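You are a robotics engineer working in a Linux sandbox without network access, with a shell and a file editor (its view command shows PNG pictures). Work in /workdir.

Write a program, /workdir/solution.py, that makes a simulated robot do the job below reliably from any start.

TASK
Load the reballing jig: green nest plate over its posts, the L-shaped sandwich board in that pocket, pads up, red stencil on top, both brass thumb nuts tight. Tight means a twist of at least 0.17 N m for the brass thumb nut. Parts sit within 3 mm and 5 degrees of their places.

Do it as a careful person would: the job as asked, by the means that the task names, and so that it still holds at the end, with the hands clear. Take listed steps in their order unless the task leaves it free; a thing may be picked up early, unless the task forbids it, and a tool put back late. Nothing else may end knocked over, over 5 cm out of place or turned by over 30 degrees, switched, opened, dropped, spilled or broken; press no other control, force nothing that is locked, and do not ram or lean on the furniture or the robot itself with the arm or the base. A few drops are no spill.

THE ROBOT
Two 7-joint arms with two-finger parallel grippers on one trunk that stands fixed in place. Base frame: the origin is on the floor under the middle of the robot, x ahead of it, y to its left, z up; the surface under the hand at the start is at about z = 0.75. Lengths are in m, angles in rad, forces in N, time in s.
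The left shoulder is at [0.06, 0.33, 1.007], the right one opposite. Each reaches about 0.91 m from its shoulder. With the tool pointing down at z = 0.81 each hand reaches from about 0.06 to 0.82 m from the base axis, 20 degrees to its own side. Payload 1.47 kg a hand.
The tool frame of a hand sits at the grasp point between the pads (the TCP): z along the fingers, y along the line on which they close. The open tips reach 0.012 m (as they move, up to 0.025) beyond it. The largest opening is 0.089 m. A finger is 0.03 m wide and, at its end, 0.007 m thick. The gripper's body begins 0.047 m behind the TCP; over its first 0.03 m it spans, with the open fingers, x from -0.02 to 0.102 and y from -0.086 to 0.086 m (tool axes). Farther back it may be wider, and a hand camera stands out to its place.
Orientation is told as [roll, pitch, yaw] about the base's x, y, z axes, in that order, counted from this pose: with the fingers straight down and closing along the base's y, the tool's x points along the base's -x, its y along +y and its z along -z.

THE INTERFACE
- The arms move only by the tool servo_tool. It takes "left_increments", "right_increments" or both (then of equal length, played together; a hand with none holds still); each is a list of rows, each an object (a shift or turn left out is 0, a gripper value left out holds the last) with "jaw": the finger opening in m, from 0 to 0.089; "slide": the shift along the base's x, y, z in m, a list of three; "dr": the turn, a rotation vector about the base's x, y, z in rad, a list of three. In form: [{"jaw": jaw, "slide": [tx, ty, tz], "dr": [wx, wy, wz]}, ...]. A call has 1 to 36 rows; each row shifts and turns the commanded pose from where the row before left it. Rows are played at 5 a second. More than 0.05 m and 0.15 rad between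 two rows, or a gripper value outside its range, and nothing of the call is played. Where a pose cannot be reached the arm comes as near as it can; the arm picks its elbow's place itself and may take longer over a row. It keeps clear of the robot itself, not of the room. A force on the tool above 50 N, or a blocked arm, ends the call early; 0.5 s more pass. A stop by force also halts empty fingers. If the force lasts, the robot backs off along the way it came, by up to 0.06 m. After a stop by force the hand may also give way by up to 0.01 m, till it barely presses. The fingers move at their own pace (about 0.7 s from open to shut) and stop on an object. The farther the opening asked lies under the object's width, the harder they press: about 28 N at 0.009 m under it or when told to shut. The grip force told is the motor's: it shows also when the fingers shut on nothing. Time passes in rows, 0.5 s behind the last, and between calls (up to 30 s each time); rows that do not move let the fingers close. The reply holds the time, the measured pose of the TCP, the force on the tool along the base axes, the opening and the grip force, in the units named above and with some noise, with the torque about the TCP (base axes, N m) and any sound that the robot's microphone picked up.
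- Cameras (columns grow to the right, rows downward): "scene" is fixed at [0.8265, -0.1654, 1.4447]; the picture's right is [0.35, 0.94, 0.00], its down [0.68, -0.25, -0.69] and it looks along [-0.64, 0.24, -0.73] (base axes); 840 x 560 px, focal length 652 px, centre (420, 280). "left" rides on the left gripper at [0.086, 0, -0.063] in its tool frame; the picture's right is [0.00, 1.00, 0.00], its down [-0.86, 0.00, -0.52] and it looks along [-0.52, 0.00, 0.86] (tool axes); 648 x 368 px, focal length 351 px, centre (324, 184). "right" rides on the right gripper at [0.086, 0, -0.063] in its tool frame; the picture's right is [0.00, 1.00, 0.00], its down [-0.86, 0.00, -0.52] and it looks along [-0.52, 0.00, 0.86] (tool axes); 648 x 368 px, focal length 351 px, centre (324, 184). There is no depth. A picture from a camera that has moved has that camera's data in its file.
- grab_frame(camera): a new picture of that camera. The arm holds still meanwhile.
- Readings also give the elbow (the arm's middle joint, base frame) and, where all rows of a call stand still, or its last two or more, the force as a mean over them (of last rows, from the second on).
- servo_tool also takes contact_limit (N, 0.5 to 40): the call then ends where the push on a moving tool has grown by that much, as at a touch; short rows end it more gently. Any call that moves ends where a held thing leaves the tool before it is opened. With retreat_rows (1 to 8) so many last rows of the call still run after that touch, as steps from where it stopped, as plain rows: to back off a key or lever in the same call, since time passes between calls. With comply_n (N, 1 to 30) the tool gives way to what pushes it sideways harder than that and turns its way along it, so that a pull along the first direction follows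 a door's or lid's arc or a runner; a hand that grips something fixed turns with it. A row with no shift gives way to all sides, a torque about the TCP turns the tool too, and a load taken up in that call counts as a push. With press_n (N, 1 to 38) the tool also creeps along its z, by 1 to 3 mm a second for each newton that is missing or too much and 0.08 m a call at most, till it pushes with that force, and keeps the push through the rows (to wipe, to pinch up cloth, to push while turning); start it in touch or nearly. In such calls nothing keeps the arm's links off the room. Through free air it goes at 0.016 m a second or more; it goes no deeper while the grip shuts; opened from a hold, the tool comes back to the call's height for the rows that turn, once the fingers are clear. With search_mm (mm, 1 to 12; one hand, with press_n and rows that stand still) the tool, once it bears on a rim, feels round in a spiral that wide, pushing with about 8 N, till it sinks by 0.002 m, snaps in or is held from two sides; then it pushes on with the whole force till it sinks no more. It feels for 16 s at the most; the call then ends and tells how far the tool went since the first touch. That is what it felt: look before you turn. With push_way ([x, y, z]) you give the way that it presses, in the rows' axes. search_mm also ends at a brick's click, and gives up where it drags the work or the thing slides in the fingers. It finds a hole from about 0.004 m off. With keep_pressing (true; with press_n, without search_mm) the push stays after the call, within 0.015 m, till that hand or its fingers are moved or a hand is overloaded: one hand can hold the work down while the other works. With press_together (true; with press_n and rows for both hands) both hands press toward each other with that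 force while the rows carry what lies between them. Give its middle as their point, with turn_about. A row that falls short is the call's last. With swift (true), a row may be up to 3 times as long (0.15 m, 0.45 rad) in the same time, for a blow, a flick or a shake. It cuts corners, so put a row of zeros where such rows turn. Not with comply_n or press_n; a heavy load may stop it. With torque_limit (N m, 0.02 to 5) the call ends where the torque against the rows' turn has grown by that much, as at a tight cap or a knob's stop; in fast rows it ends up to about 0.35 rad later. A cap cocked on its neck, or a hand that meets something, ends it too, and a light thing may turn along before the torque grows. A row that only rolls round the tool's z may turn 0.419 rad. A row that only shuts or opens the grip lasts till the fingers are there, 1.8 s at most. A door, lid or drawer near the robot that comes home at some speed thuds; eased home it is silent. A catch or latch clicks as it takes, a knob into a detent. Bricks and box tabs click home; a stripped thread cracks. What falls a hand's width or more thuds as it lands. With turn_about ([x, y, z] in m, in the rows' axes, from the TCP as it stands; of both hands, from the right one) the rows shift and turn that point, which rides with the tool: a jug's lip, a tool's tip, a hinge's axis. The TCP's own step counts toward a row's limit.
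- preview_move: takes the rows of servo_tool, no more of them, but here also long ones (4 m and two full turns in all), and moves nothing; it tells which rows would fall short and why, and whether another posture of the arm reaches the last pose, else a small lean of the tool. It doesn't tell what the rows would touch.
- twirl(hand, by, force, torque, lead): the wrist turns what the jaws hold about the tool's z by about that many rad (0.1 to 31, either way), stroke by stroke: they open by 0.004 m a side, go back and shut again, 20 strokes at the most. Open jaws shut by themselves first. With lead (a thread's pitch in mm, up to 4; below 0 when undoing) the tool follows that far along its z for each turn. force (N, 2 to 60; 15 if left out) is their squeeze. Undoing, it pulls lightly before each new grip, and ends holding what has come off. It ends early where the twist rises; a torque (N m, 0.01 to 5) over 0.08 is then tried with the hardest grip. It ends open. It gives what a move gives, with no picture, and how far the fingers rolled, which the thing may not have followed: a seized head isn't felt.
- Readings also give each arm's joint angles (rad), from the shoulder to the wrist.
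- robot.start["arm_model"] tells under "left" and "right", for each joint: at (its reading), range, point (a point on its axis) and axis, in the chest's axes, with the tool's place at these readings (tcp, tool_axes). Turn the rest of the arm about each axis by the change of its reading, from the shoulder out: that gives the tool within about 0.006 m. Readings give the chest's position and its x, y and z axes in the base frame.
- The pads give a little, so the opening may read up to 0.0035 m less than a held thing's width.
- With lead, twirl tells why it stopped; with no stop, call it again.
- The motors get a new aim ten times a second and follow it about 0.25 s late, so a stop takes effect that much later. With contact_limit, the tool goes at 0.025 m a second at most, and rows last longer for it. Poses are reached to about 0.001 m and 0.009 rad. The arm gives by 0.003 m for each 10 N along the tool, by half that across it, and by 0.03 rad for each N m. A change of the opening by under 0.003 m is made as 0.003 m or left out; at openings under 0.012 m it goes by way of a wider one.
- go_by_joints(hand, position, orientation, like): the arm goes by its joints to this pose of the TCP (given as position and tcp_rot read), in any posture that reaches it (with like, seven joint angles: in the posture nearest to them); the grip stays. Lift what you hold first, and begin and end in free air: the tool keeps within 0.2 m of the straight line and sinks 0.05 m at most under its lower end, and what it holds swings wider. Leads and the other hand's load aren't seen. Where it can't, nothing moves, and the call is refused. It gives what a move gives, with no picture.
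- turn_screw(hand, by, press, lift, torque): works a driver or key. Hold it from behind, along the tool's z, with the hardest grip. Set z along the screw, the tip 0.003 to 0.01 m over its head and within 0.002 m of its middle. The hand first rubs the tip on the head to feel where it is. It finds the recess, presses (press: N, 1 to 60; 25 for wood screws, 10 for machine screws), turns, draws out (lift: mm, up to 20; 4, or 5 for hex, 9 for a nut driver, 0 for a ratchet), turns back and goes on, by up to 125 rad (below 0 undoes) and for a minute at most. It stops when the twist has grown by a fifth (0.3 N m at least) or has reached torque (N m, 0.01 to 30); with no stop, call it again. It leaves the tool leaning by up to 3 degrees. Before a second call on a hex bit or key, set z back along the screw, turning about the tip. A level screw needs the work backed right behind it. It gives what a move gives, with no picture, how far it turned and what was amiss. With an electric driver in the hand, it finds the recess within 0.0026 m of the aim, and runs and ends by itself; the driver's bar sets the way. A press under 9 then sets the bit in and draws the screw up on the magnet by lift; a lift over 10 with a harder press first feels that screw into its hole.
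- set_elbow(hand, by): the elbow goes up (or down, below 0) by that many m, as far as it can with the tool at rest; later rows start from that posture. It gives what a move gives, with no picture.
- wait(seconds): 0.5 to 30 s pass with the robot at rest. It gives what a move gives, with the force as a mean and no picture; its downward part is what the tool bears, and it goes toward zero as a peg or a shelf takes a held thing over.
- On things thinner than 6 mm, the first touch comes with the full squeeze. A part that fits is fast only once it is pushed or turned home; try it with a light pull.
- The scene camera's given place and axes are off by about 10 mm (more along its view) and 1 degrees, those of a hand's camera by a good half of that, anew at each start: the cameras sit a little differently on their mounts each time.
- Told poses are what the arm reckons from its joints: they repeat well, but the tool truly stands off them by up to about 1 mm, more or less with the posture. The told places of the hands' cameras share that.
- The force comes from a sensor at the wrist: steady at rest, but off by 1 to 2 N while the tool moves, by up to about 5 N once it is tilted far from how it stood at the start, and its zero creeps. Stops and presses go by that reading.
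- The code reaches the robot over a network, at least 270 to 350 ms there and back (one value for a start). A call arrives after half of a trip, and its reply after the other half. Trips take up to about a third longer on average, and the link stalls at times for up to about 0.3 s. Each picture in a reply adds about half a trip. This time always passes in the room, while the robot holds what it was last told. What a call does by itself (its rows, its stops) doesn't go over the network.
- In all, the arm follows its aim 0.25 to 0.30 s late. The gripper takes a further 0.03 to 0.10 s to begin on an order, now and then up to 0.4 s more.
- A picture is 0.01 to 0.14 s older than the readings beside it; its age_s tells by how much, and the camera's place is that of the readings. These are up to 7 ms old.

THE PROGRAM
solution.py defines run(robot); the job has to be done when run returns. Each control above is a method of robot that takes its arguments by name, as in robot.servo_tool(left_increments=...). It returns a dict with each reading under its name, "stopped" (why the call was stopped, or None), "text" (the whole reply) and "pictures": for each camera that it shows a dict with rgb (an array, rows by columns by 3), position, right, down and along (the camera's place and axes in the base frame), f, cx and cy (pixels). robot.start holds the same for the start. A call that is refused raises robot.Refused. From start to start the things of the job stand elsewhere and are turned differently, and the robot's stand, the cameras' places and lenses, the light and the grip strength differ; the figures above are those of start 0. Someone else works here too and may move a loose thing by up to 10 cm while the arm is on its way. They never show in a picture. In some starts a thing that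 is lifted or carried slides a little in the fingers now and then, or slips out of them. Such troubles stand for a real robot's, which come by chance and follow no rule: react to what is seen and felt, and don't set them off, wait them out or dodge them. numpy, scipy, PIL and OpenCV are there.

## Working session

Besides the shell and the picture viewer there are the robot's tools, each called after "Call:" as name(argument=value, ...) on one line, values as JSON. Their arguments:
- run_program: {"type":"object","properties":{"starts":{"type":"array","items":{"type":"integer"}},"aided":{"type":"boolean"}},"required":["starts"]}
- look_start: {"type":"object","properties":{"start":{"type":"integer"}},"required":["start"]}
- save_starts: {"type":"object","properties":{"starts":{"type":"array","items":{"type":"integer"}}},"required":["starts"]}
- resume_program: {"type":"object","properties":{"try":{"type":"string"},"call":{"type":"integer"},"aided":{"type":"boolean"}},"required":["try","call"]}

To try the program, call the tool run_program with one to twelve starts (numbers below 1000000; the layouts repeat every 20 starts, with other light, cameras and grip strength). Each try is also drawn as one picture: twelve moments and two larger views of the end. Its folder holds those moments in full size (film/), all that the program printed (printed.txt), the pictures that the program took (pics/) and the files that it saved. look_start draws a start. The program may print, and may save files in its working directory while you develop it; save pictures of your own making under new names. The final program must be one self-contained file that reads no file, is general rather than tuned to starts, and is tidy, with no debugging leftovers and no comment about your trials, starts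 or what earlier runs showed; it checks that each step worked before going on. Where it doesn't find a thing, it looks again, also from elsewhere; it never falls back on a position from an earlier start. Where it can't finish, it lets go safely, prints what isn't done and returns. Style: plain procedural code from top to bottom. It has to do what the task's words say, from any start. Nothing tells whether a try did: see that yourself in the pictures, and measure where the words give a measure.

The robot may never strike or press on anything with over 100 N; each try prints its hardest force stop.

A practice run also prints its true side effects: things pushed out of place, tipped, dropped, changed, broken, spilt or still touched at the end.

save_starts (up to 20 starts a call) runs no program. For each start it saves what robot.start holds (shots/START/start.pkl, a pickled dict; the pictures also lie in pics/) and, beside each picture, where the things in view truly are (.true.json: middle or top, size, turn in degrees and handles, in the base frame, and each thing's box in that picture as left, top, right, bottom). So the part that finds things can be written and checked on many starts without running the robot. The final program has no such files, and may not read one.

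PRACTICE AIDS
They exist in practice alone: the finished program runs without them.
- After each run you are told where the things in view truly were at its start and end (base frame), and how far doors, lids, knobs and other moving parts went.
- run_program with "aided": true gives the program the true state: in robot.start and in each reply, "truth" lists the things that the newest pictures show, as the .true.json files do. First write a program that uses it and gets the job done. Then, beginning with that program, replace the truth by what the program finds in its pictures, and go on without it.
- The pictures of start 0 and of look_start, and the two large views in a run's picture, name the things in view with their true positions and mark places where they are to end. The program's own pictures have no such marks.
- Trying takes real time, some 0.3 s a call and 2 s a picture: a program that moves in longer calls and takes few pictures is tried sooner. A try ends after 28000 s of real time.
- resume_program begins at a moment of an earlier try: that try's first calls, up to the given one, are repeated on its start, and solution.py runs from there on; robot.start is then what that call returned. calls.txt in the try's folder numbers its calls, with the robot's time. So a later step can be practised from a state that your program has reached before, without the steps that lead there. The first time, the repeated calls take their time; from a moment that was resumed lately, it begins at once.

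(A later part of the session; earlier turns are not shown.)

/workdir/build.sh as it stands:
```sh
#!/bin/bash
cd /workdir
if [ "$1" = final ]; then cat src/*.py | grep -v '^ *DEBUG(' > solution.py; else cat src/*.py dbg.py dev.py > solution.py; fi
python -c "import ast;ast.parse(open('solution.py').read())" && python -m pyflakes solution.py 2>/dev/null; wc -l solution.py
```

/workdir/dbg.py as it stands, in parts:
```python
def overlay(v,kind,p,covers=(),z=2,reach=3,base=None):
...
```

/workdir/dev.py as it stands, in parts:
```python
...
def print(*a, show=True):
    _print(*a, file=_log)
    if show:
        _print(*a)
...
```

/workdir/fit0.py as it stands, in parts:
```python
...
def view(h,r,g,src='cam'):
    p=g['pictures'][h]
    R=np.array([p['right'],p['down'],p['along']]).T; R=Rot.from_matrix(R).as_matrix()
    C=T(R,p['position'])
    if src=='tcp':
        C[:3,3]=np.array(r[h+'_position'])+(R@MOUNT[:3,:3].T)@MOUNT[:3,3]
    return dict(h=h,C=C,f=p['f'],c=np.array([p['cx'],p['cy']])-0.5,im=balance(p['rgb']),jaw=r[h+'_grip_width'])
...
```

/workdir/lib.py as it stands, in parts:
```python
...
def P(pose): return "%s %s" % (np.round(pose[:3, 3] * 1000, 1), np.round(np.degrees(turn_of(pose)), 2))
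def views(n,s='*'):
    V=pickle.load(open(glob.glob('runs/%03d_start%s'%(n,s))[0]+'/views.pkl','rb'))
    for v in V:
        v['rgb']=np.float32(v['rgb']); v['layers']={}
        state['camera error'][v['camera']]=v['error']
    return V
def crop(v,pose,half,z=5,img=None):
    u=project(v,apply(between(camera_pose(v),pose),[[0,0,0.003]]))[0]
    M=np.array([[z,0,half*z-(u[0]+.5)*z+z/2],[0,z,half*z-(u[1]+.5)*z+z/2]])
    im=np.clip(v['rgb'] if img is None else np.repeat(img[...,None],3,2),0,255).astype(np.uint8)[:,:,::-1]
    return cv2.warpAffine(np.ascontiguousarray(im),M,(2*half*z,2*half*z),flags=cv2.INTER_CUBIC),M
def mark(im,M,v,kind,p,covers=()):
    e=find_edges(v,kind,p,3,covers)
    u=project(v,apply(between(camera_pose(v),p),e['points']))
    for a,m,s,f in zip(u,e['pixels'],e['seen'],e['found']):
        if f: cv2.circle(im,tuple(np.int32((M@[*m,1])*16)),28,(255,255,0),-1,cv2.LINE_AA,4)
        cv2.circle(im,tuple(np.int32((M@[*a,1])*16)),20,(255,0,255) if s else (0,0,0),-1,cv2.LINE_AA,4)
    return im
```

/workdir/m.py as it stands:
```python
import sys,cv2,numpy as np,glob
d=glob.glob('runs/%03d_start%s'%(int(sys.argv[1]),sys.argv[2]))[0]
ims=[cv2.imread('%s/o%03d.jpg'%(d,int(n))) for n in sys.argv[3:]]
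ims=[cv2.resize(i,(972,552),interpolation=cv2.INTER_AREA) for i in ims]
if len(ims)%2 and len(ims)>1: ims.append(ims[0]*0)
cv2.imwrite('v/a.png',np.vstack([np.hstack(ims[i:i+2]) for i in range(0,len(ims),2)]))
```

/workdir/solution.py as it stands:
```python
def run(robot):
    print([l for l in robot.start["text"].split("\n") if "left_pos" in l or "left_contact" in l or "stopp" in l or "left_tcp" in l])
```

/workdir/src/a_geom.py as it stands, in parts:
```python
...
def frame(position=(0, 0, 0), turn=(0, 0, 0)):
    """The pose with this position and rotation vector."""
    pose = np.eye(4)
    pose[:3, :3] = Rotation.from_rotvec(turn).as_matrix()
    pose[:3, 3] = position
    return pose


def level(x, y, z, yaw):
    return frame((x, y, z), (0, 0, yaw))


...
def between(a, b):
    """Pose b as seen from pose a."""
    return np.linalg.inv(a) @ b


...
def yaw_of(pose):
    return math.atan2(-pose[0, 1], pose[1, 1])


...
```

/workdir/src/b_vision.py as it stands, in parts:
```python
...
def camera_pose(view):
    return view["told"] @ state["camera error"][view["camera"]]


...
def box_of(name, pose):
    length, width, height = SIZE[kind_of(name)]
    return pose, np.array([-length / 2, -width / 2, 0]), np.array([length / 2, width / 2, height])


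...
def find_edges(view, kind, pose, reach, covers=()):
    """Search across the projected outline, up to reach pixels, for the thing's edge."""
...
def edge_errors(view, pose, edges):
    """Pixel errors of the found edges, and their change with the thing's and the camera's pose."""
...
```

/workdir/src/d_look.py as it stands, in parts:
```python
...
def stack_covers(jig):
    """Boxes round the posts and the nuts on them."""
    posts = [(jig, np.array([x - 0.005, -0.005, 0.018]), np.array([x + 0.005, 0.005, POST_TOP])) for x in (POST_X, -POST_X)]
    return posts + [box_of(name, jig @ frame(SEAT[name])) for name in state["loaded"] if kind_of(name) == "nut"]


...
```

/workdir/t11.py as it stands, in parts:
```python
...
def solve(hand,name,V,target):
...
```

View /workdir/v/a.png

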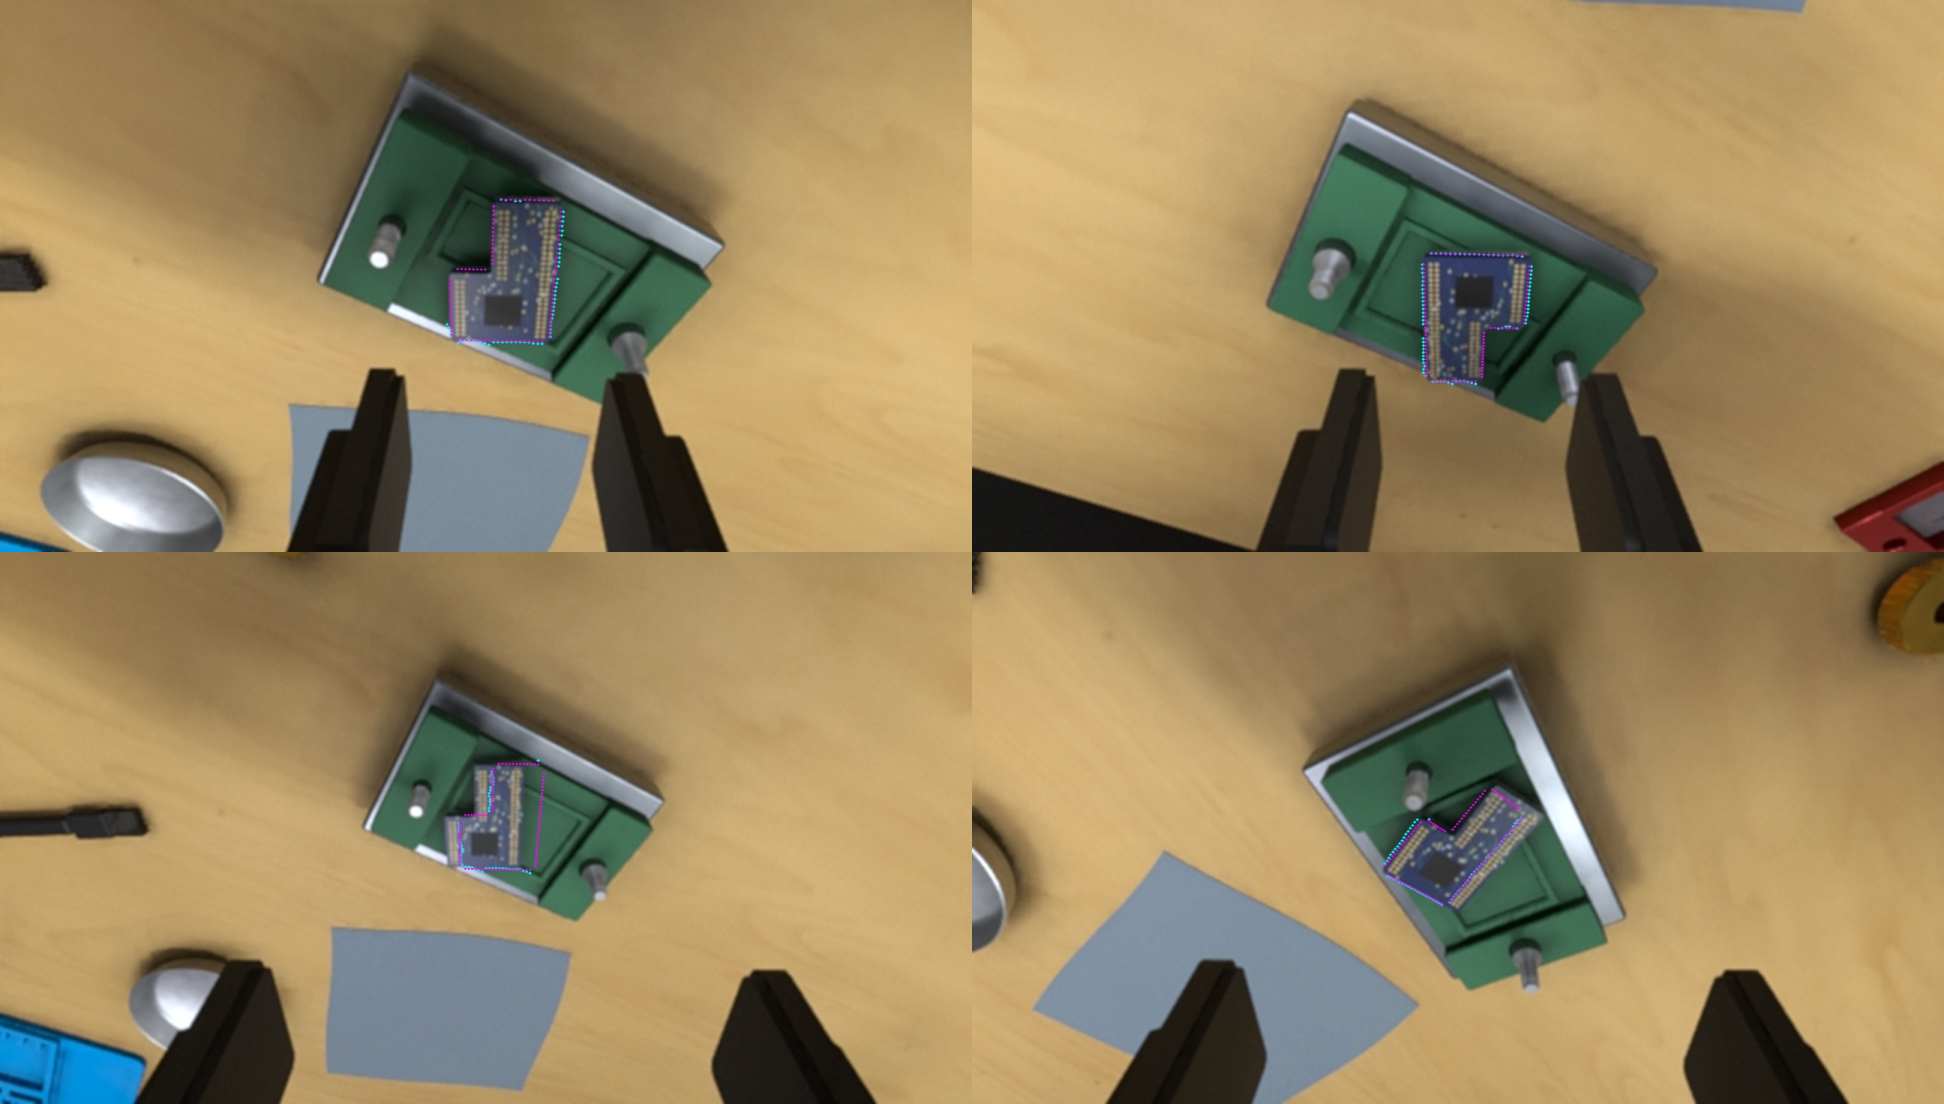

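```bash
cd /workdir; ./build.sh; python m.py 14 21 15 16; cat dbg.py lib.py; grep -E "measure (nest|stencil|jig)" runs/014_start21/debug.txt | cut -c1-130 | tail -32
```

```text
1243 solution.py
def overlay(v,kind,p,covers=(),z=2,reach=3,base=None):
    im=cv2.resize(np.clip(v['rgb'] if base is None else base,0,255).astype(np.uint8)[:,:,::-1].copy(),None,fx=z,fy=z,interpolation=cv2.INTER_CUBIC)
    e=find_edges(v,kind,p,reach,covers)
    u=project(v,apply(between(camera_pose(v),p),e['points']))
    for a,m,s,f in zip(u,e['pixels'],e['seen'],e['found']):
        if f: cv2.circle(im,tuple(np.int32(((m+.5)*z-.5)*16)),20,(255,255,0),-1,cv2.LINE_AA,4)
        cv2.circle(im,tuple(np.int32(np.clip((a+.5)*z-.5,-1e4,1e4)*16)),14,(255,0,255) if s else (0,0,0),-1,cv2.LINE_AA,4)
    return im
import pickle,glob
for f in sorted(glob.glob('src/*.py')): exec(open(f).read())
exec(open('dbg.py').read())
np.set_printoptions(precision=4,suppress=True,linewidth=200)
state['camera error']={c:np.eye(4) for c in ['scene','left','right']}
def DEBUG(*a): pass
def P(pose): return "%s %s" % (np.round(pose[:3, 3] * 1000, 1), np.round(np.degrees(turn_of(pose)), 2))
def views(n,s='*'):
    V=pickle.load(open(glob.glob('runs/%03d_start%s'%(n,s))[0]+'/views.pkl','rb'))
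    for v in V:
        v['rgb']=np.float32(v['rgb']); v['layers']={}
        state['camera error'][v['camera']]=v['error']
    return V
def crop(v,pose,half,z=5,img=None):
    u=project(v,apply(between(camera_pose(v),pose),[[0,0,0.003]]))[0]
    M=np.array([[z,0,half*z-(u[0]+.5)*z+z/2],[0,z,half*z-(u[1]+.5)*z+z/2]])
    im=np.clip(v['rgb'] if img is None else np.repeat(img[...,None],3,2),0,255).astype(np.uint8)[:,:,::-1]
    return cv2.warpAffine(np.ascontiguousarray(im),M,(2*half*z,2*half*z),flags=cv2.INTER_CUBIC),M
def mark(im,M,v,kind,p,covers=()):
    e=find_edges(v,kind,p,3,covers)
    u=project(v,apply(between(camera_pose(v),p),e['points']))
    for a,m,s,f in zip(u,e['pixels'],e['seen'],e['found']):
        if f: cv2.circle(im,tuple(np.int32((M@[*m,1])*16)),28,(255,255,0),-1,cv2.LINE_AA,4)
        cv2.circle(im,tuple(np.int32((M@[*a,1])*16)),20,(255,0,255) if s else (0,0,0),-1,cv2.LINE_AA,4)
    return im
[256] #18 measure nest left [463.9  18.8 768. ] [ 0.   -0.   90.46] share 0.97 | [0.9 1.6 0. ] [-0.   -0.    0.48]
[280] #23 measure nest left [464.3  18.9 768. ] [-0.    0.   90.11] share 0.98 | [ 0.  -0.4  0. ] [ 0.    0.   -0.35]
[287] #25 measure nest left [464.3  18.9 768. ] [-0.    0.   90.27] share 0.84 | [ 0.  -0.1  0. ] [ 0.   -0.    0.16]
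[291] #27 measure nest left [464.2  19.  768. ] [-0.    0.   90.33] share 0.93 | [ 0.   0.1 -0. ] [0.   0.   0.06]
[315] #29 measure stencil right [ 470.7 -242.   750. ] [ -0.     0.   169.76] share 0.85 | [-0.  -0.2  0. ] [-0.    0.   -0.05]
[318] #30 measure stencil right [ 474.7 -180.5  750.1] [ -0.21  -0.03 162.47] share 0.97 | [  7.  -61.3   0.1] [-0.03  0.14 -7.29]
[323] #31 measure stencil right [ 475.3 -180.4  750. ] [ -0.     0.   162.44] share 0.85 | [-0.6 -0.2 -0.1] [ 0.04 -0.14 -0.02]
[327] #32 measure stencil right [ 474.9 -180.   750. ] [ -0.     0.   162.44] share 1.00 | [ 0.6 -0.3  0. ] [ 0.    0.   -0.01]
[337] #33 measure stencil right [ 475.2 -179.7  750. ] [  0.     0.   162.46] share 1.00 | [-0.3 -0.4  0. ] [ 0.   -0.    0.03]
[342] #35 measure nest right [465.2  18.7 768. ] [ 0.   -0.   89.72] share 0.90 | [-0.3 -1.  -0. ] [-0.   -0.   -0.61]
[346] #37 measure nest right [465.6  18.6 768. ] [ 0. -0. 90.] share 0.85 | [-0.1 -0.4 -0. ] [0.   0.   0.28]
[352] #39 measure nest right [465.2  18.3 768. ] [ 0.   -0.   90.04] share 0.94 | [-0.3  0.4  0. ] [-0.   -0.    0.04]
[358] #41 measure nest right [465.1  18.4 768. ] [ 0.   -0.   89.95] share 0.90 | [ 0.2  0.2 -0. ] [-0.   0.  -0.1]
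[364] #43 measure nest right [465.2  18.5 768. ] [ 0.   -0.   89.89] share 0.85 | [ 0.1 -0.2  0. ] [-0.   -0.   -0.06]
[407] #50 measure stencil left [464.3  19.  779. ] [ 0.    0.   90.15] share 1.00 | [0.5 1.  0. ] [0.   0.   0.26]
[415] #52 measure stencil left [464.4  18.9 779. ] [ 0.    0.   90.18] share 1.00 | [-0.  -0.1  0. ] [0.   0.   0.02]
[417] #54 measure stencil left [464.3  18.7 779. ] [ 0.    0.   90.19] share 1.00 | [-0.3  0.1 -0. ] [-0.   -0.    0.01]
[441] #55 measure stencil left [464.4  18.7 779. ] [ 0.   0.  90.2] share 1.00 | [-0.  -0.1  0. ] [0.   0.   0.01]
[445] #57 measure stencil left [464.4  19.  779. ] [ 0.    0.   90.21] share 1.00 | [ 0.4  0.  -0. ] [-0.   -0.    0.01]
[498] #58 measure stencil left [463.9  18.7 779. ] [ 0.    0.   90.58] share 1.00 | [-0.3  0.5  0. ] [0.   0.   0.36]
[552] #59 measure stencil left [464.1  18.9 779. ] [ 0.    0.   90.65] share 1.00 | [ 0.2 -0.1 -0. ] [ 0.   -0.    0.07]
[605] #60 measure stencil left [463.4  18.9 779. ] [ 0.    0.   90.98] share 1.00 | [-0.   0.6  0. ] [-0.    0.    0.33]
[609] #61 measure stencil left [463.5  18.8 779. ] [ 0.    0.   91.01] share 1.00 | [-0.1 -0.   0. ] [-0.   -0.    0.03]
[646] #68 measure stencil right [464.8  17.9 779. ] [ 0.    0.   90.76] share 1.00 | [-0.9 -1.3 -0. ] [-0.   -0.   -0.25]
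[650] #70 measure stencil right [464.8  17.8 779. ] [-0.    0.   90.75] share 1.00 | [-0.1 -0.  -0. ] [-0.    0.   -0.01]
[656] #72 measure stencil right [464.7  17.7 779. ] [ 0.    0.   90.78] share 1.00 | [-0.1  0.1  0. ] [ 0.   -0.    0.03]
[680] #73 measure stencil right [465.   17.8 779. ] [ 0.    0.   91.28] share 1.00 | [ 0.  -0.3  0. ] [ 0.  -0.   0.5]
[684] #75 measure stencil right [464.6  17.6 779. ] [ 0.    0.   91.21] share 1.00 | [-0.1  0.3  0. ] [-0.    0.   -0.07]
[741] #76 measure stencil right [464.9  17.4 779. ] [ 0.    0.   91.35] share 1.00 | [-0.3 -0.3 -0. ] [ 0.   -0.    0.14]
[798] #77 measure stencil right [465.   17.6 779. ] [ 0.    0.   91.36] share 1.00 | [ 0.2 -0.  -0. ] [ 0.   -0.    0.01]
[862] #78 measure stencil right [464.9  16.9 779. ] [ 0.    0.   91.67] share 1.00 | [-0.7  0.1 -0. ] [-0.    0.    0.32]
[869] #79 measure stencil right [465.   16.6 779. ] [ 0.    0.   91.63] share 1.00 | [-0.3 -0.1  0. ] [-0.    0.   -0.04]
```

View /workdir/v/a.png

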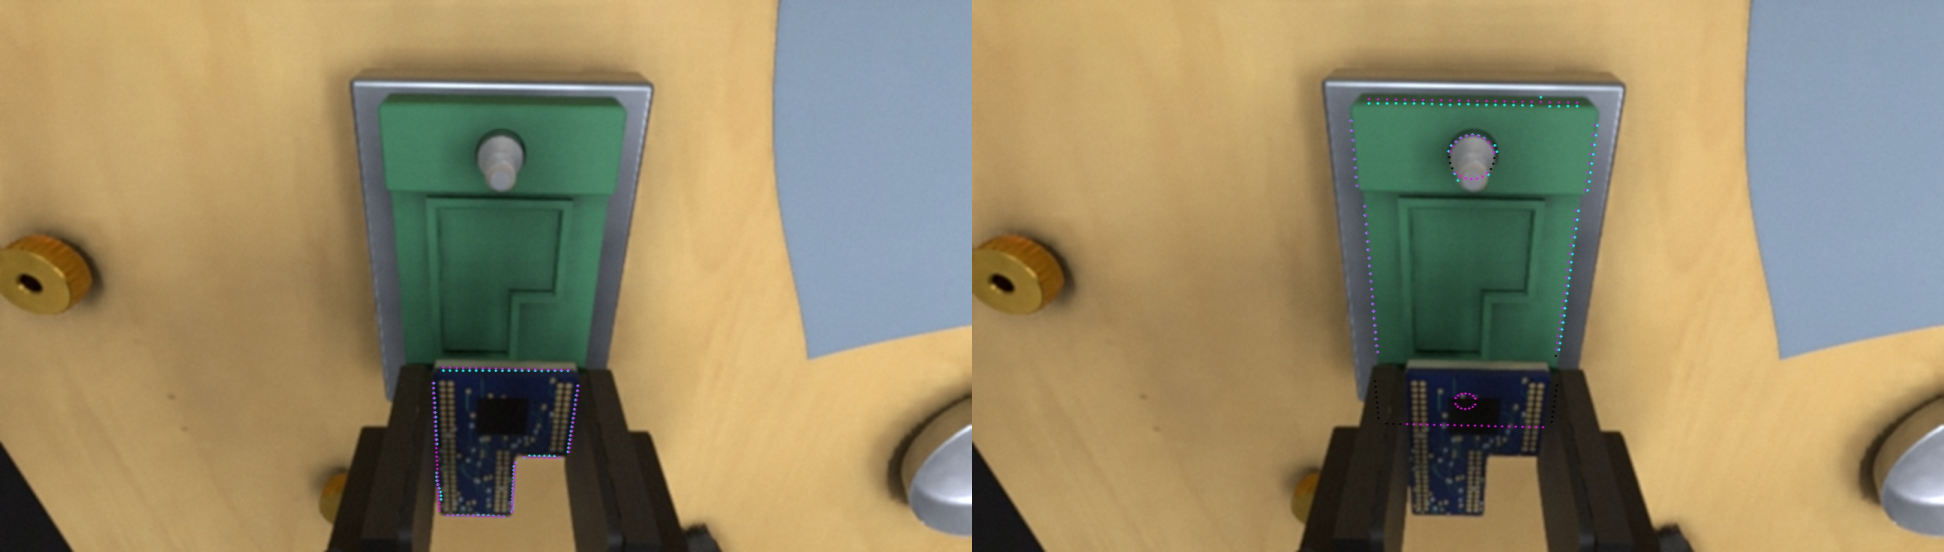

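```bash
cd /workdir; cat > t16.py <<'E'
from lib import *
V=views(14,21)
v=[x for x in V if abs(x['time']-233.1)<0.8][0]
nest=level(0.4637,0.0186,0.768,np.radians(90.17)); jig=nest@frame((0,0,-0.018))
board=frame((0.4657,0.0013,0.8129),np.radians([0.39,0.28,90.03]))
pose,low,high=box_of('board',board)
state['loaded']=['jig','nest']
cov=[(pose,low-0.002,high+0.002)]+stack_covers(jig)
for g in (nest,level(0.4643,0.0189,0.768,np.radians(90.17))):
    e=find_edges(v,'nest',g,3,cov)
    i=0
    for name,n in (('big',24),('small',16),('+x',24),('a',8),('b',8),('mid',20),('-x',24),('a',8),('b',8),('mid',20)):
        s=slice(i,i+n); i+=n
        print(name,e['seen'][s].sum(),e['found'][s].sum(),np.round(e['offset'][s][e['found'][s]],1))
    p,sh=fit(v,'nest',g,LYING,(12,6,3,2.5),cov); print(P(p),sh)
im,M=crop(v,nest@frame((0.02,0,0)),110,4); cv2.imwrite('v/a.png',mark(im,M,v,'nest',level(0.4643,0.0189,0.768,np.radians(90.17)),cov))
E
python t16.py
```

```text
big 3 3 [-0.2  0.  -0.2]
small 0 0 []
+x 24 24 [-2.4  3.2 -2.8  3.2  3.2 -2.6 -2.5 -2.5 -2.5 -2.5 -2.7 -2.8 -2.3 -2.8 -3.  -2.9 -2.6 -2.4 -2.4 -2.6 -2.6 -2.9  3.2  3.2]
a 8 8 [ 0.   0.2  0.  -0.  -0.   0.   0.1  0.1]
b 0 0 []
mid 20 20 [ 0.1  0.4  0.1  0.3  0.2  0.3  0.1  0.3  0.2  0.1  0.2  0.   0.4  0.1  0.3  0.2  0.   0.3  0.1 -0.1]
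-x 0 0 []
a 0 0 []
b 8 8 [1.4 1.7 1.6 1.6 1.6 1.7 1.6 1.5]
mid 19 19 [1.6 1.6 1.7 1.6 1.7 1.9 1.7 1.7 1.8 1.7 1.6 1.8 1.7 1.5 1.6 1.6 1.7 1.7 1.6]
[463.8  18.  768. ] [ 0.   -0.   89.83] 0.7564102564102564
big 6 6 [ 0.7  0.2 -0.1 -0.1  1.6  1. ]
small 0 0 []
+x 24 23 [2.4 2.5 2.5 2.3 2.2 2.7 2.6 2.4 2.7 2.6 2.7 2.9 2.9 2.8 2.9 2.5 2.8 2.6 2.5 2.6 2.5 2.5 2.6]
a 8 8 [1.7 1.9 1.7 1.8 1.6 1.7 1.8 1.8]
b 0 0 []
mid 20 20 [1.7 1.9 1.6 1.8 1.7 1.8 1.6 1.7 1.8 1.5 1.7 1.4 1.8 1.6 1.6 1.7 1.4 1.4 1.4 1.3]
-x 0 0 []
a 0 0 []
b 8 8 [-0.1  0.1 -0.1 -0.1  0.  -0.1 -0.1 -0.2]
mid 19 19 [ 0.2  0.3  0.4  0.2  0.4  0.5  0.3  0.2  0.3  0.4  0.2  0.3  0.2  0.1  0.1  0.1  0.1  0.2 -0. ]
[463.8  18.6 768. ] [ 0.   -0.   89.78] 0.5609756097560976
```

View /workdir/v/a.png

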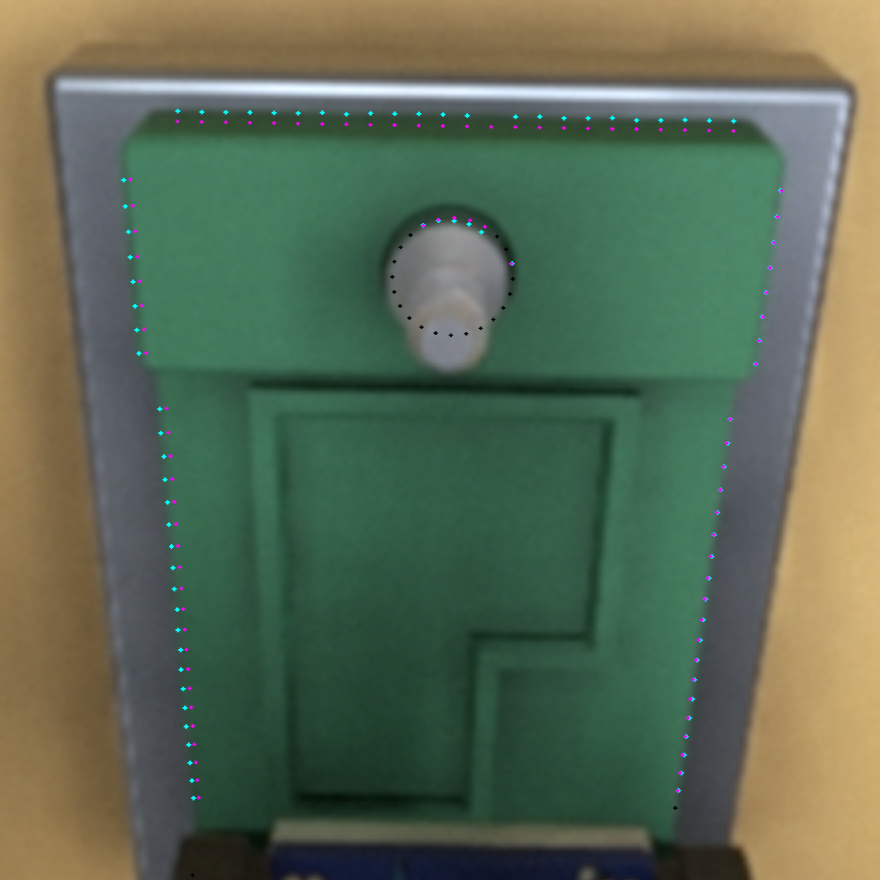

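```bash
cd /workdir; cat > t17.py <<'E'
from lib import *
import re,os
def parse(line):
    m=re.match(r'\[(\d+)\] #(\d+) (measure|in hand|seated|nut height) (\w+)( \d)? (\w+) \[(.*?)\] \[(.*?)\] share ([\d.]+)',line)
    if m: return float(m[1]),m[3],m[4],m[6],frame(np.array(m[7].split(),float)/1000,np.radians(np.array(m[8].split(),float))),float(m[9])
def fit2(view, parts, guess, freedom=LYING, reaches=(12,6,3,2.5), covers=(), tol=0.00035):
    def edges_of(pose,reach):
        es=[]
        for kind,z in parts:
            e=find_edges(view,kind,pose@frame((0,0,z)),reach,covers); e['points']=e['points']+[0,0,z]; es.append(e)
        return {k:np.concatenate([e[k] for e in es]) for k in es[0]}
    px=view['f']/np.linalg.norm(guess[:3,3]-camera_pose(view)[:3,3])
    change, pose = np.zeros(6), guess
    for reach in reaches:
        edges=edges_of(pose,reach)
        for _ in range(4):
            error, slope, _ = edge_errors(view, pose, edges)
            weighted = slope.T / (1 + (error / max(0.5, tol*px, reach / 5)) ** 2)
            change -= np.linalg.solve(weighted @ slope + np.diag(freedom ** -2.0), weighted @ error + change / freedom ** 2)
            pose = guess @ frame(change[:3], change[3:])
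    edges=edges_of(pose,3)
    agree = edges["found"] & (abs(edges["offset"]) < max(1.3,2*tol*px))
    return pose, agree.sum() / max(edges["seen"].sum(), 30)
rng=np.random.default_rng(0)
tot={}
for run,s in [(12,20),(12,25),(13,22),(13,23),(13,24),(13,26),(13,27),(14,21)]:
    V=views(run,s); d='runs/%03d_start%d/'%(run,s)
    lines=open(d+('debug.txt' if os.path.exists(d+'debug.txt') else 'printed.txt')).read().split('\n')
    state['loaded']=['jig']; held=None; groups={}
    for l in lines:
        m=re.match(r'The (.*) is in its place',l)
        if m: state['loaded'].append(m[1])
        r=parse(l)
        if not r: continue
        t,tag,kind,cam,pose,share=r
        if tag=='in hand': held=(t,kind,pose)
        if tag=='measure' and kind in state['loaded'] and kind in('nest','stencil') and held and held[0]==t:
            v=min([x for x in V if x['camera']==cam],key=lambda x:abs(x['time']-t))
            jig=pose@frame((0,0,-SEAT[kind][2])); b,lo,hi=box_of(held[1],held[2])
            cov=[(b,lo-.002,hi+.002)]+stack_covers(jig)
            key=(held[1],len(state['loaded']))
            ref=groups.setdefault(key,{'ref':jig})['ref']
            for rep in range(3):
                g=jig@level(*rng.normal(0,0.001,2),0,rng.normal(0,0.005))
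                for name,parts,tol in (('old',[(kind,SEAT[kind][2])],0),('plate',[(kind,SEAT[kind][2])],.00035),('jig',[('jig',0)],.00035),('both',[('jig',0),(kind,SEAT[kind][2])],.00035)):
                    p,sh=fit2(v,parts,g,covers=cov,tol=tol); o=between(ref,p)
                    groups[key].setdefault(name,[]).append([o[0,3]*1e3,o[1,3]*1e3,np.degrees(yaw_of(o)),sh])
    for key,g in groups.items():
        out=''
        for name in ('old','plate','jig','both'):
            a=np.array(g[name]); dm=a.mean(0)[:2]-np.array(g['both']).mean(0)[:2]
            tot.setdefault((key[0],name),[]).append([*a.std(0)[:3],*dm,a[:,3].min()])
for k,a in tot.items():
    a=np.array(a); print(k,'std',np.round(np.sqrt((a[:,:3]**2).mean(0)),2),'max',np.round(a[:,:3].max(0),2),'bias rms',np.round(np.sqrt((a[:,3:5]**2).mean(0)),2),'min share',np.round(np.sort(a[:,5])[:3],2))
E
time python t17.py
```

```text
('board', 'old') std [0.53 0.18 0.11] max [0.85 0.26 0.17] bias rms [2.15 0.26] min share [0.56 0.69 0.79]
('board', 'plate') std [0.54 0.14 0.07] max [0.84 0.19 0.11] bias rms [2.16 0.29] min share [0.82 0.85 0.92]
('board', 'jig') std [0.43 0.11 0.08] max [1.03 0.17 0.13] bias rms [2.21 0.1 ] min share [0.72 0.77 0.8 ]
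('board', 'both') std [6.76 0.11 0.07] max [17.78  0.16  0.1 ] bias rms [0. 0.] min share [0.24 0.57 0.78]
('stencil', 'old') std [0.52 0.24 0.22] max [0.74 0.33 0.29] bias rms [1.52 0.31] min share [0.5  0.53 0.63]
('stencil', 'plate') std [0.52 0.17 0.14] max [0.74 0.22 0.21] bias rms [1.52 0.29] min share [0.53 0.67 0.73]
('stencil', 'jig') std [0.5 0.1 0.1] max [1.23 0.13 0.19] bias rms [1.67 0.07] min share [0.73 0.87 1.  ]
('stencil', 'both') std [3.61 0.09 0.06] max [9.54 0.14 0.12] bias rms [0. 0.] min share [0.19 0.78 0.8 ]
('nut', 'old') std [0.09 0.08 0.03] max [0.16 0.2  0.06] bias rms [0.08 0.14] min share [0.6  0.94 0.96]
('nut', 'plate') std [0.09 0.08 0.03] max [0.15 0.2  0.06] bias rms [0.08 0.15] min share [0.6  0.96 1.  ]
('nut', 'jig') std [0.13 0.13 0.13] max [0.24 0.39 0.37] bias rms [0.38 0.37] min share [0.47 0.48 0.49]
('nut', 'both') std [0.1  0.12 0.11] max [0.16 0.36 0.35] bias rms [0. 0.] min share [0.61 0.62 0.63]
real	0m18.757s
user	0m17.567s
sys	0m1.061s
```

```bash
cd /workdir; python - <<'E'
s=open('t17.py').read()
s=s.replace("            for rep in range(3):\n","            row={}\n            for rep in range(3):\n")
s=s.replace("                    groups[key]","                    row.setdefault(name,[]).append('%.1f'%(o[0,3]*1e3))\n                    groups[key]")
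s=s.replace("    for key,g in groups.items():","""            if held[1]!='nut':
                print(run,s,int(t),held[1],'z%.0f'%(v['hand'][2,3]*1e3),' | '.join(k+' '+' '.join(x) for k,x in row.items() if k!='old'))
                if (run,s) in ((13,23),(13,26)):
                    im=overlay(v,'jig',jig,cov,z=1); ims.append(im)
    for key,g in groups.items():""")
s=s.replace("tot={}","tot={};ims=[]").split("for k,a in tot")[0]
s+="\nims=ims[:12]+[ims[0]*0]*(-len(ims[:12])%3)\ncv2.imwrite('v/a.png',np.vstack([np.hstack(ims[i:i+3]) for i in range(0,len(ims),3)]))\n"
open('t18.py','w').write(s)
E
python t18.py
```

```text
12 20 182 board z840 plate -0.1 -0.1 -0.1 | jig 1.4 1.4 1.4 | both 1.5 1.5 1.5
12 20 186 board z808 plate 2.0 2.0 2.0 | jig 1.6 1.6 1.6 | both 1.8 1.8 1.8
12 20 192 board z805 plate 2.1 2.1 2.1 | jig 1.7 1.7 1.7 | both 1.9 1.9 1.9
12 20 199 board z807 plate 1.9 1.9 1.9 | jig 1.4 1.4 1.4 | both 1.7 1.7 1.7
12 20 205 board z807 plate 1.9 1.9 1.9 | jig 1.4 1.4 1.4 | both 1.6 1.6 1.6
12 20 211 board z807 plate 2.0 2.0 2.0 | jig 1.6 1.6 1.6 | both 1.9 1.9 1.9
12 20 214 board z807 plate 1.9 1.9 1.9 | jig 1.4 1.4 1.4 | both 1.7 1.7 1.7
12 25 356 board z839 plate 0.0 0.0 0.0 | jig -0.1 -0.1 -0.1 | both -0.0 -0.0 -0.0
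12 25 364 board z806 plate 0.1 0.1 0.1 | jig -0.2 -0.2 -0.2 | both -0.1 -0.1 -0.1
12 25 408 stencil z839 plate -0.6 -0.1 -0.1 | jig 1.0 1.0 1.0 | both 1.0 1.0 1.1
12 25 411 stencil z823 plate 1.0 1.0 1.0 | jig 0.6 0.6 0.6 | both 0.8 0.8 0.8
12 25 413 stencil z824 plate 1.0 1.0 1.0 | jig 0.7 0.7 0.7 | both 0.8 0.8 0.8
13 22 198 board z840 plate -0.0 -0.0 -2.2 | jig -0.4 -0.4 -0.4 | both -0.4 -0.4 -0.4
13 22 207 board z806 plate -0.1 -0.1 -0.1 | jig -0.7 -0.7 -0.6 | both -0.4 -0.4 -0.3
13 22 253 stencil z839 plate 0.0 0.6 1.0 | jig 1.4 1.4 1.4 | both 1.4 1.4 1.4
13 22 261 stencil z822 plate 1.1 1.1 1.1 | jig 1.2 1.2 1.2 | both 1.1 1.1 1.1
13 22 262 stencil z823 plate 1.3 1.3 1.3 | jig 1.3 1.3 1.3 | both 1.3 1.3 1.3
13 23 185 board z839 plate -0.5 -0.4 -1.2 | jig -0.5 -0.4 -1.2 | both -56.2 1.3 -1.2
13 23 194 board z804 plate -0.3 -0.3 -0.2 | jig 0.5 0.5 0.5 | both 0.5 0.5 0.5
13 23 199 board z806 plate -0.2 -0.3 -0.2 | jig 0.3 0.3 0.3 | both 0.3 0.3 0.3
13 23 234 stencil z839 plate -0.0 -1.3 -0.0 | jig 2.8 -1.3 -0.3 | both -0.0 -25.2 -0.0
13 23 237 stencil z823 plate 0.7 0.7 0.7 | jig 0.7 0.7 0.7 | both 0.7 0.7 0.7
13 24 167 board z839 plate 0.0 0.0 0.0 | jig 1.6 1.6 1.6 | both 1.6 1.6 1.6
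13 24 172 board z806 plate 1.8 1.8 1.8 | jig 1.5 1.5 1.5 | both 1.6 1.6 1.6
13 24 176 board z805 plate 1.8 1.8 1.8 | jig 1.5 1.5 1.5 | both 1.7 1.7 1.7
13 24 208 stencil z840 plate -1.4 0.1 0.0 | jig -0.4 -0.4 -0.4 | both -0.3 -0.3 -0.3
13 24 215 stencil z823 plate 0.3 0.3 0.3 | jig -0.2 -0.2 -0.2 | both -0.0 -0.0 -0.0
13 24 216 stencil z823 plate 0.2 0.2 0.2 | jig -0.3 -0.3 -0.3 | both -0.2 -0.2 -0.2
13 26 239 board z840 plate 0.0 0.0 0.0 | jig -0.3 -0.3 -0.3 | both -0.2 -0.2 -0.2
13 26 247 board z805 plate 0.1 0.1 0.0 | jig -0.3 -0.3 -0.3 | both -0.2 -0.2 -0.2
13 26 254 board z805 plate 0.0 0.0 0.0 | jig -0.4 -0.4 -0.4 | both -0.2 -0.3 -0.3
13 26 257 board z806 plate -0.1 -0.1 -0.1 | jig -0.5 -0.5 -0.5 | both -0.4 -0.4 -0.4
13 26 305 stencil z841 plate -0.3 -0.9 0.2 | jig -0.3 -0.9 0.2 | both -0.3 -0.8 -0.4
13 26 312 stencil z822 plate -0.1 -0.1 -0.1 | jig 0.2 0.2 0.2 | both 0.1 0.1 0.1
13 26 318 stencil z821 plate 0.2 0.2 0.2 | jig 0.4 0.4 0.4 | both 0.3 0.3 0.3
13 26 324 stencil z821 plate 0.0 0.0 0.0 | jig 0.4 0.4 0.4 | both 0.3 0.3 0.3
13 27 188 board z840 plate 0.1 0.1 0.1 | jig -0.3 -0.3 -0.3 | both -0.1 -0.1 -0.1
13 27 194 board z808 plate 0.2 0.2 0.2 | jig -0.2 -0.2 -0.2 | both -0.1 -0.1 -0.1
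13 27 200 board z808 plate 0.2 0.2 0.2 | jig -0.4 -0.4 -0.4 | both -0.3 -0.3 -0.3
13 27 206 board z807 plate 0.1 0.1 0.1 | jig -0.5 -0.5 -0.5 | both -0.3 -0.3 -0.3
13 27 213 board z807 plate 0.2 0.2 0.2 | jig -0.4 -0.4 -0.4 | both -0.2 -0.2 -0.2
13 27 219 board z808 plate 0.2 0.2 0.2 | jig -0.4 -0.4 -0.4 | both -0.3 -0.3 -0.3
13 27 266 stencil z841 plate 2.3 0.2 -0.4 | jig 0.2 0.2 0.2 | both 0.2 0.2 0.2
13 27 270 stencil z823 plate 0.2 0.2 0.2 | jig -0.0 -0.0 -0.0 | both 0.1 0.1 0.1
13 27 276 stencil z823 plate -0.1 -0.1 -0.1 | jig -0.2 -0.2 -0.2 | both -0.2 -0.2 -0.2
14 21 233 board z839 plate 1.3 -0.8 -0.9 | jig 1.0 1.0 1.0 | both 0.9 0.9 0.9
14 21 280 board z840 plate 1.1 0.6 -0.5 | jig 4.2 0.6 -0.5 | both 25.9 0.6 -0.7
14 21 287 board z806 plate 0.3 0.3 0.3 | jig 0.7 0.7 0.7 | both 0.5 0.5 0.5
14 21 291 board z806 plate 0.4 0.4 0.4 | jig 0.7 0.7 0.7 | both 0.6 0.6 0.6
14 21 342 stencil z839 plate -0.0 -0.0 -0.0 | jig -0.3 -0.3 -0.3 | both -0.3 -0.3 -0.3
14 21 346 stencil z823 plate -0.1 -0.1 -0.1 | jig -0.7 -0.7 -0.7 | both -0.4 -0.4 -0.4
14 21 352 stencil z823 plate -0.4 -0.4 -0.4 | jig -0.5 -0.5 -0.5 | both -0.5 -0.5 -0.5
14 21 358 stencil z823 plate -0.3 -0.3 -0.3 | jig -0.8 -0.8 -0.8 | both -0.4 -0.4 -0.4
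14 21 364 stencil z823 plate -0.2 -0.2 -0.2 | jig -0.5 -0.5 -0.5 | both -0.3 -0.3 -0.3
```

View /workdir/v/a.png

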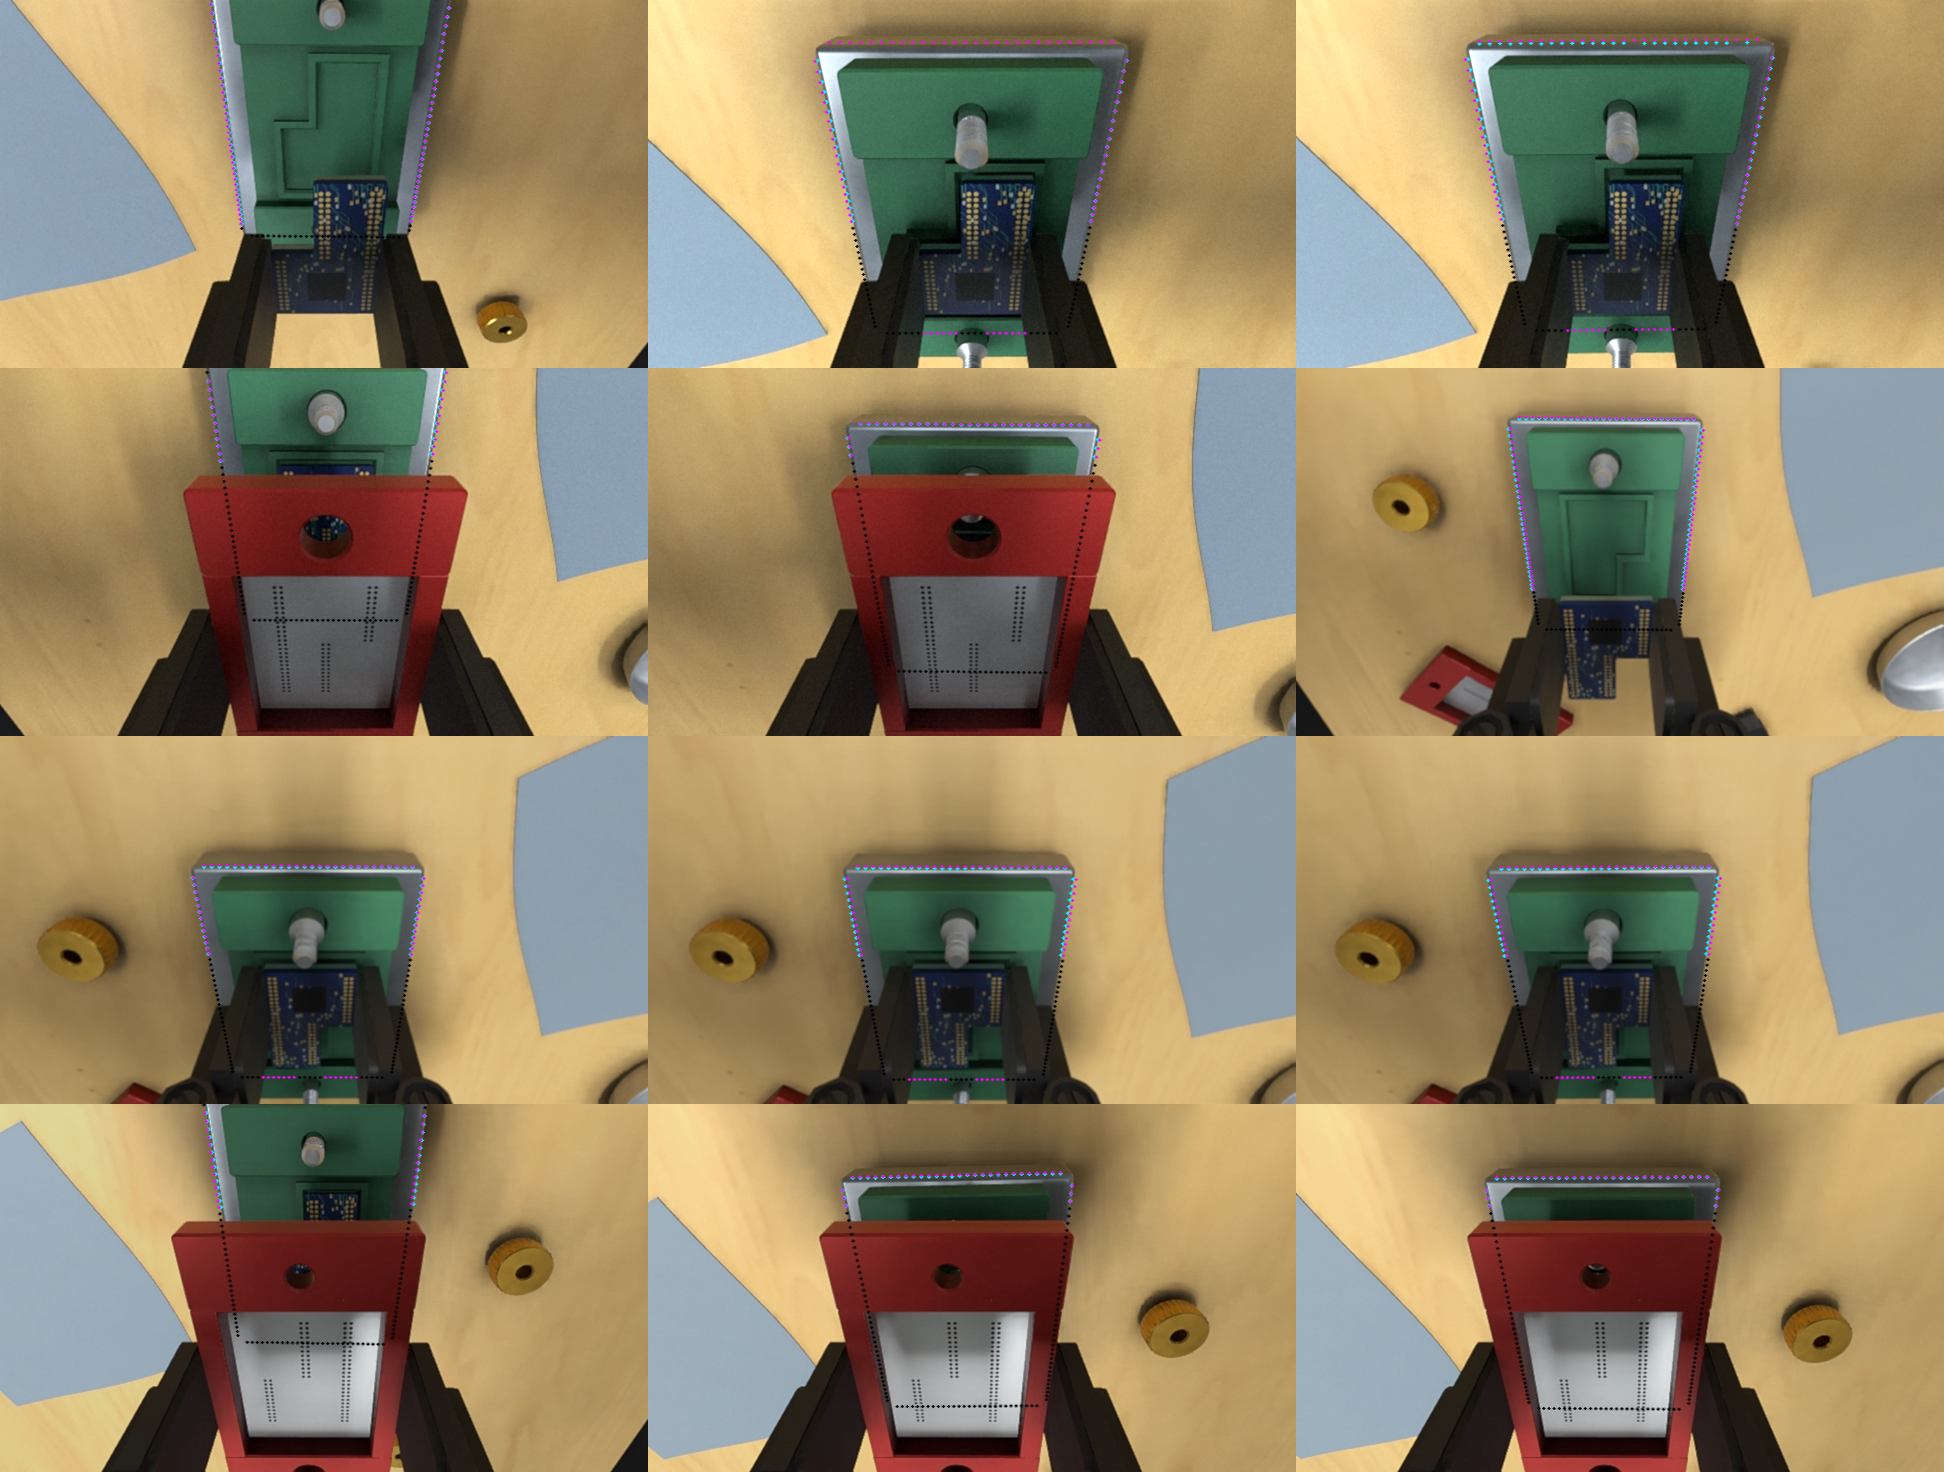

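```bash
cd /workdir; for d in runs/01[234]_*; do f=$d/printed.txt; [ -f $d/debug.txt ] && f=$d/debug.txt; echo "$d: $(grep -E 'lowered' $f | awk '{ if ($3=="nut") printf "nut:%s ", $5; else printf "%s:%s ", $3,$4}')"; grep -E "seated" $f | sed 's/.*seated \([a-z]*\).*| /   \1 /' | tr '\n' ' '; echo; done
```

```text
runs/012_start20: nest:0.0004 board:0.0004 
   nest [-0.2 -0.9  0.1] [-0.15  0.08 -0.47]    board [ 3.6 -0.4  2. ] [ 0.45 -3.41  0.75] 
runs/012_start25: nest:0.0274 nest:0.0272 board:0.0011 stencil:-0.0002 nut:0.0032 nut:0.0007 
   nest [0.8 0.3 1.2] [ 0.28 -0.54 -0.67]    board [-0.5 -0.1  0. ] [-0.17 -0.4  -0.1 ]    stencil [0.5 0.2 0.5] [-0.01 -0.07  0.01]    nut [ 0.5 -0.1  0.9] [ 0.  0. -0.]    nut [0.  0.1 0.4] [-0.  0.  0.] 
runs/013_start21: nest:0.0009 
   nest [ 0.1 -0.4  0.7] [-0.29  0.48 -0.59] 
runs/013_start22: nest:0.0008 board:0.0015 stencil:0.0043 nut:0.0002 nut:0.0002 
   nest [-0.1 -0.6  0.6] [ 0.01  0.3  -0.23]    board [-1.7 -0.4 -0.4] [ 0.02 -0.12  0.16]    stencil [-0.   1.6  0.2] [ 0.01 -0.27  1.86] 
runs/013_start23: nest:0.0277 board:0.0017 stencil:0.0158 nut:0.0005 nut:0.0007 
   nest [0.4 0.2 0.8] [ 0.01 -0.46 -0.29]    board [0.2 0.1 0. ] [ 0.1   0.15 -0.26]    stencil [0.  0.1 0.5] [-0.02 -0.19  0.27] 
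runs/013_start24: nest:-0.0002 board:0.0015 stencil:0.0033 nut:0.0028 nut:0.0001 
   nest [ 0.6 -0.2  0.7] [ 0.14 -0.57 -0.35]    board [-1.2 -0.1 -0. ] [ 0.05 -0.06 -0.18]    stencil [-1.5  0.5  0.2] [ 0.01 -0.22 -0.82] 
runs/013_start26: nest:0.0287 board:0.0018 stencil:0.0007 nut:0.0009 nut:0.0003 
   nest [ 1.  -0.3  1.5] [ 0.05 -0.63 -0.5 ]    board [-1.2  0.3 -0.1] [ 0.07 -0.34  0.21]    stencil [-0.2  0.   0.4] [-0.04 -0.19 -0.07] 
runs/013_start27: nest:0.0006 board:0.0004 stencil:-0.0 nut:0.0035 nut:0.0004 
   nest [-0.3 -0.8  0.2] [ 0.01  0.45 -0.1 ]    board [-0.2 -0.1  0.4] [-0.17 -0.38  0.16]    stencil [-0.2 -0.1  0.7] [-0.11 -0.04 -0.06] 
runs/014_start21: nest:0.0 board:0.0007 stencil:0.0001 nut:0.0031 nut:0.0029 
   nest [ 0.9 -0.3  1.2] [ 0.08 -0.33  0.  ]    board [-0.4  0.2  0.7] [ 0.09  0.32 -0.14]    stencil [0.4 0.1 0.8] [ 0.14 -0.07  0.16] 
```

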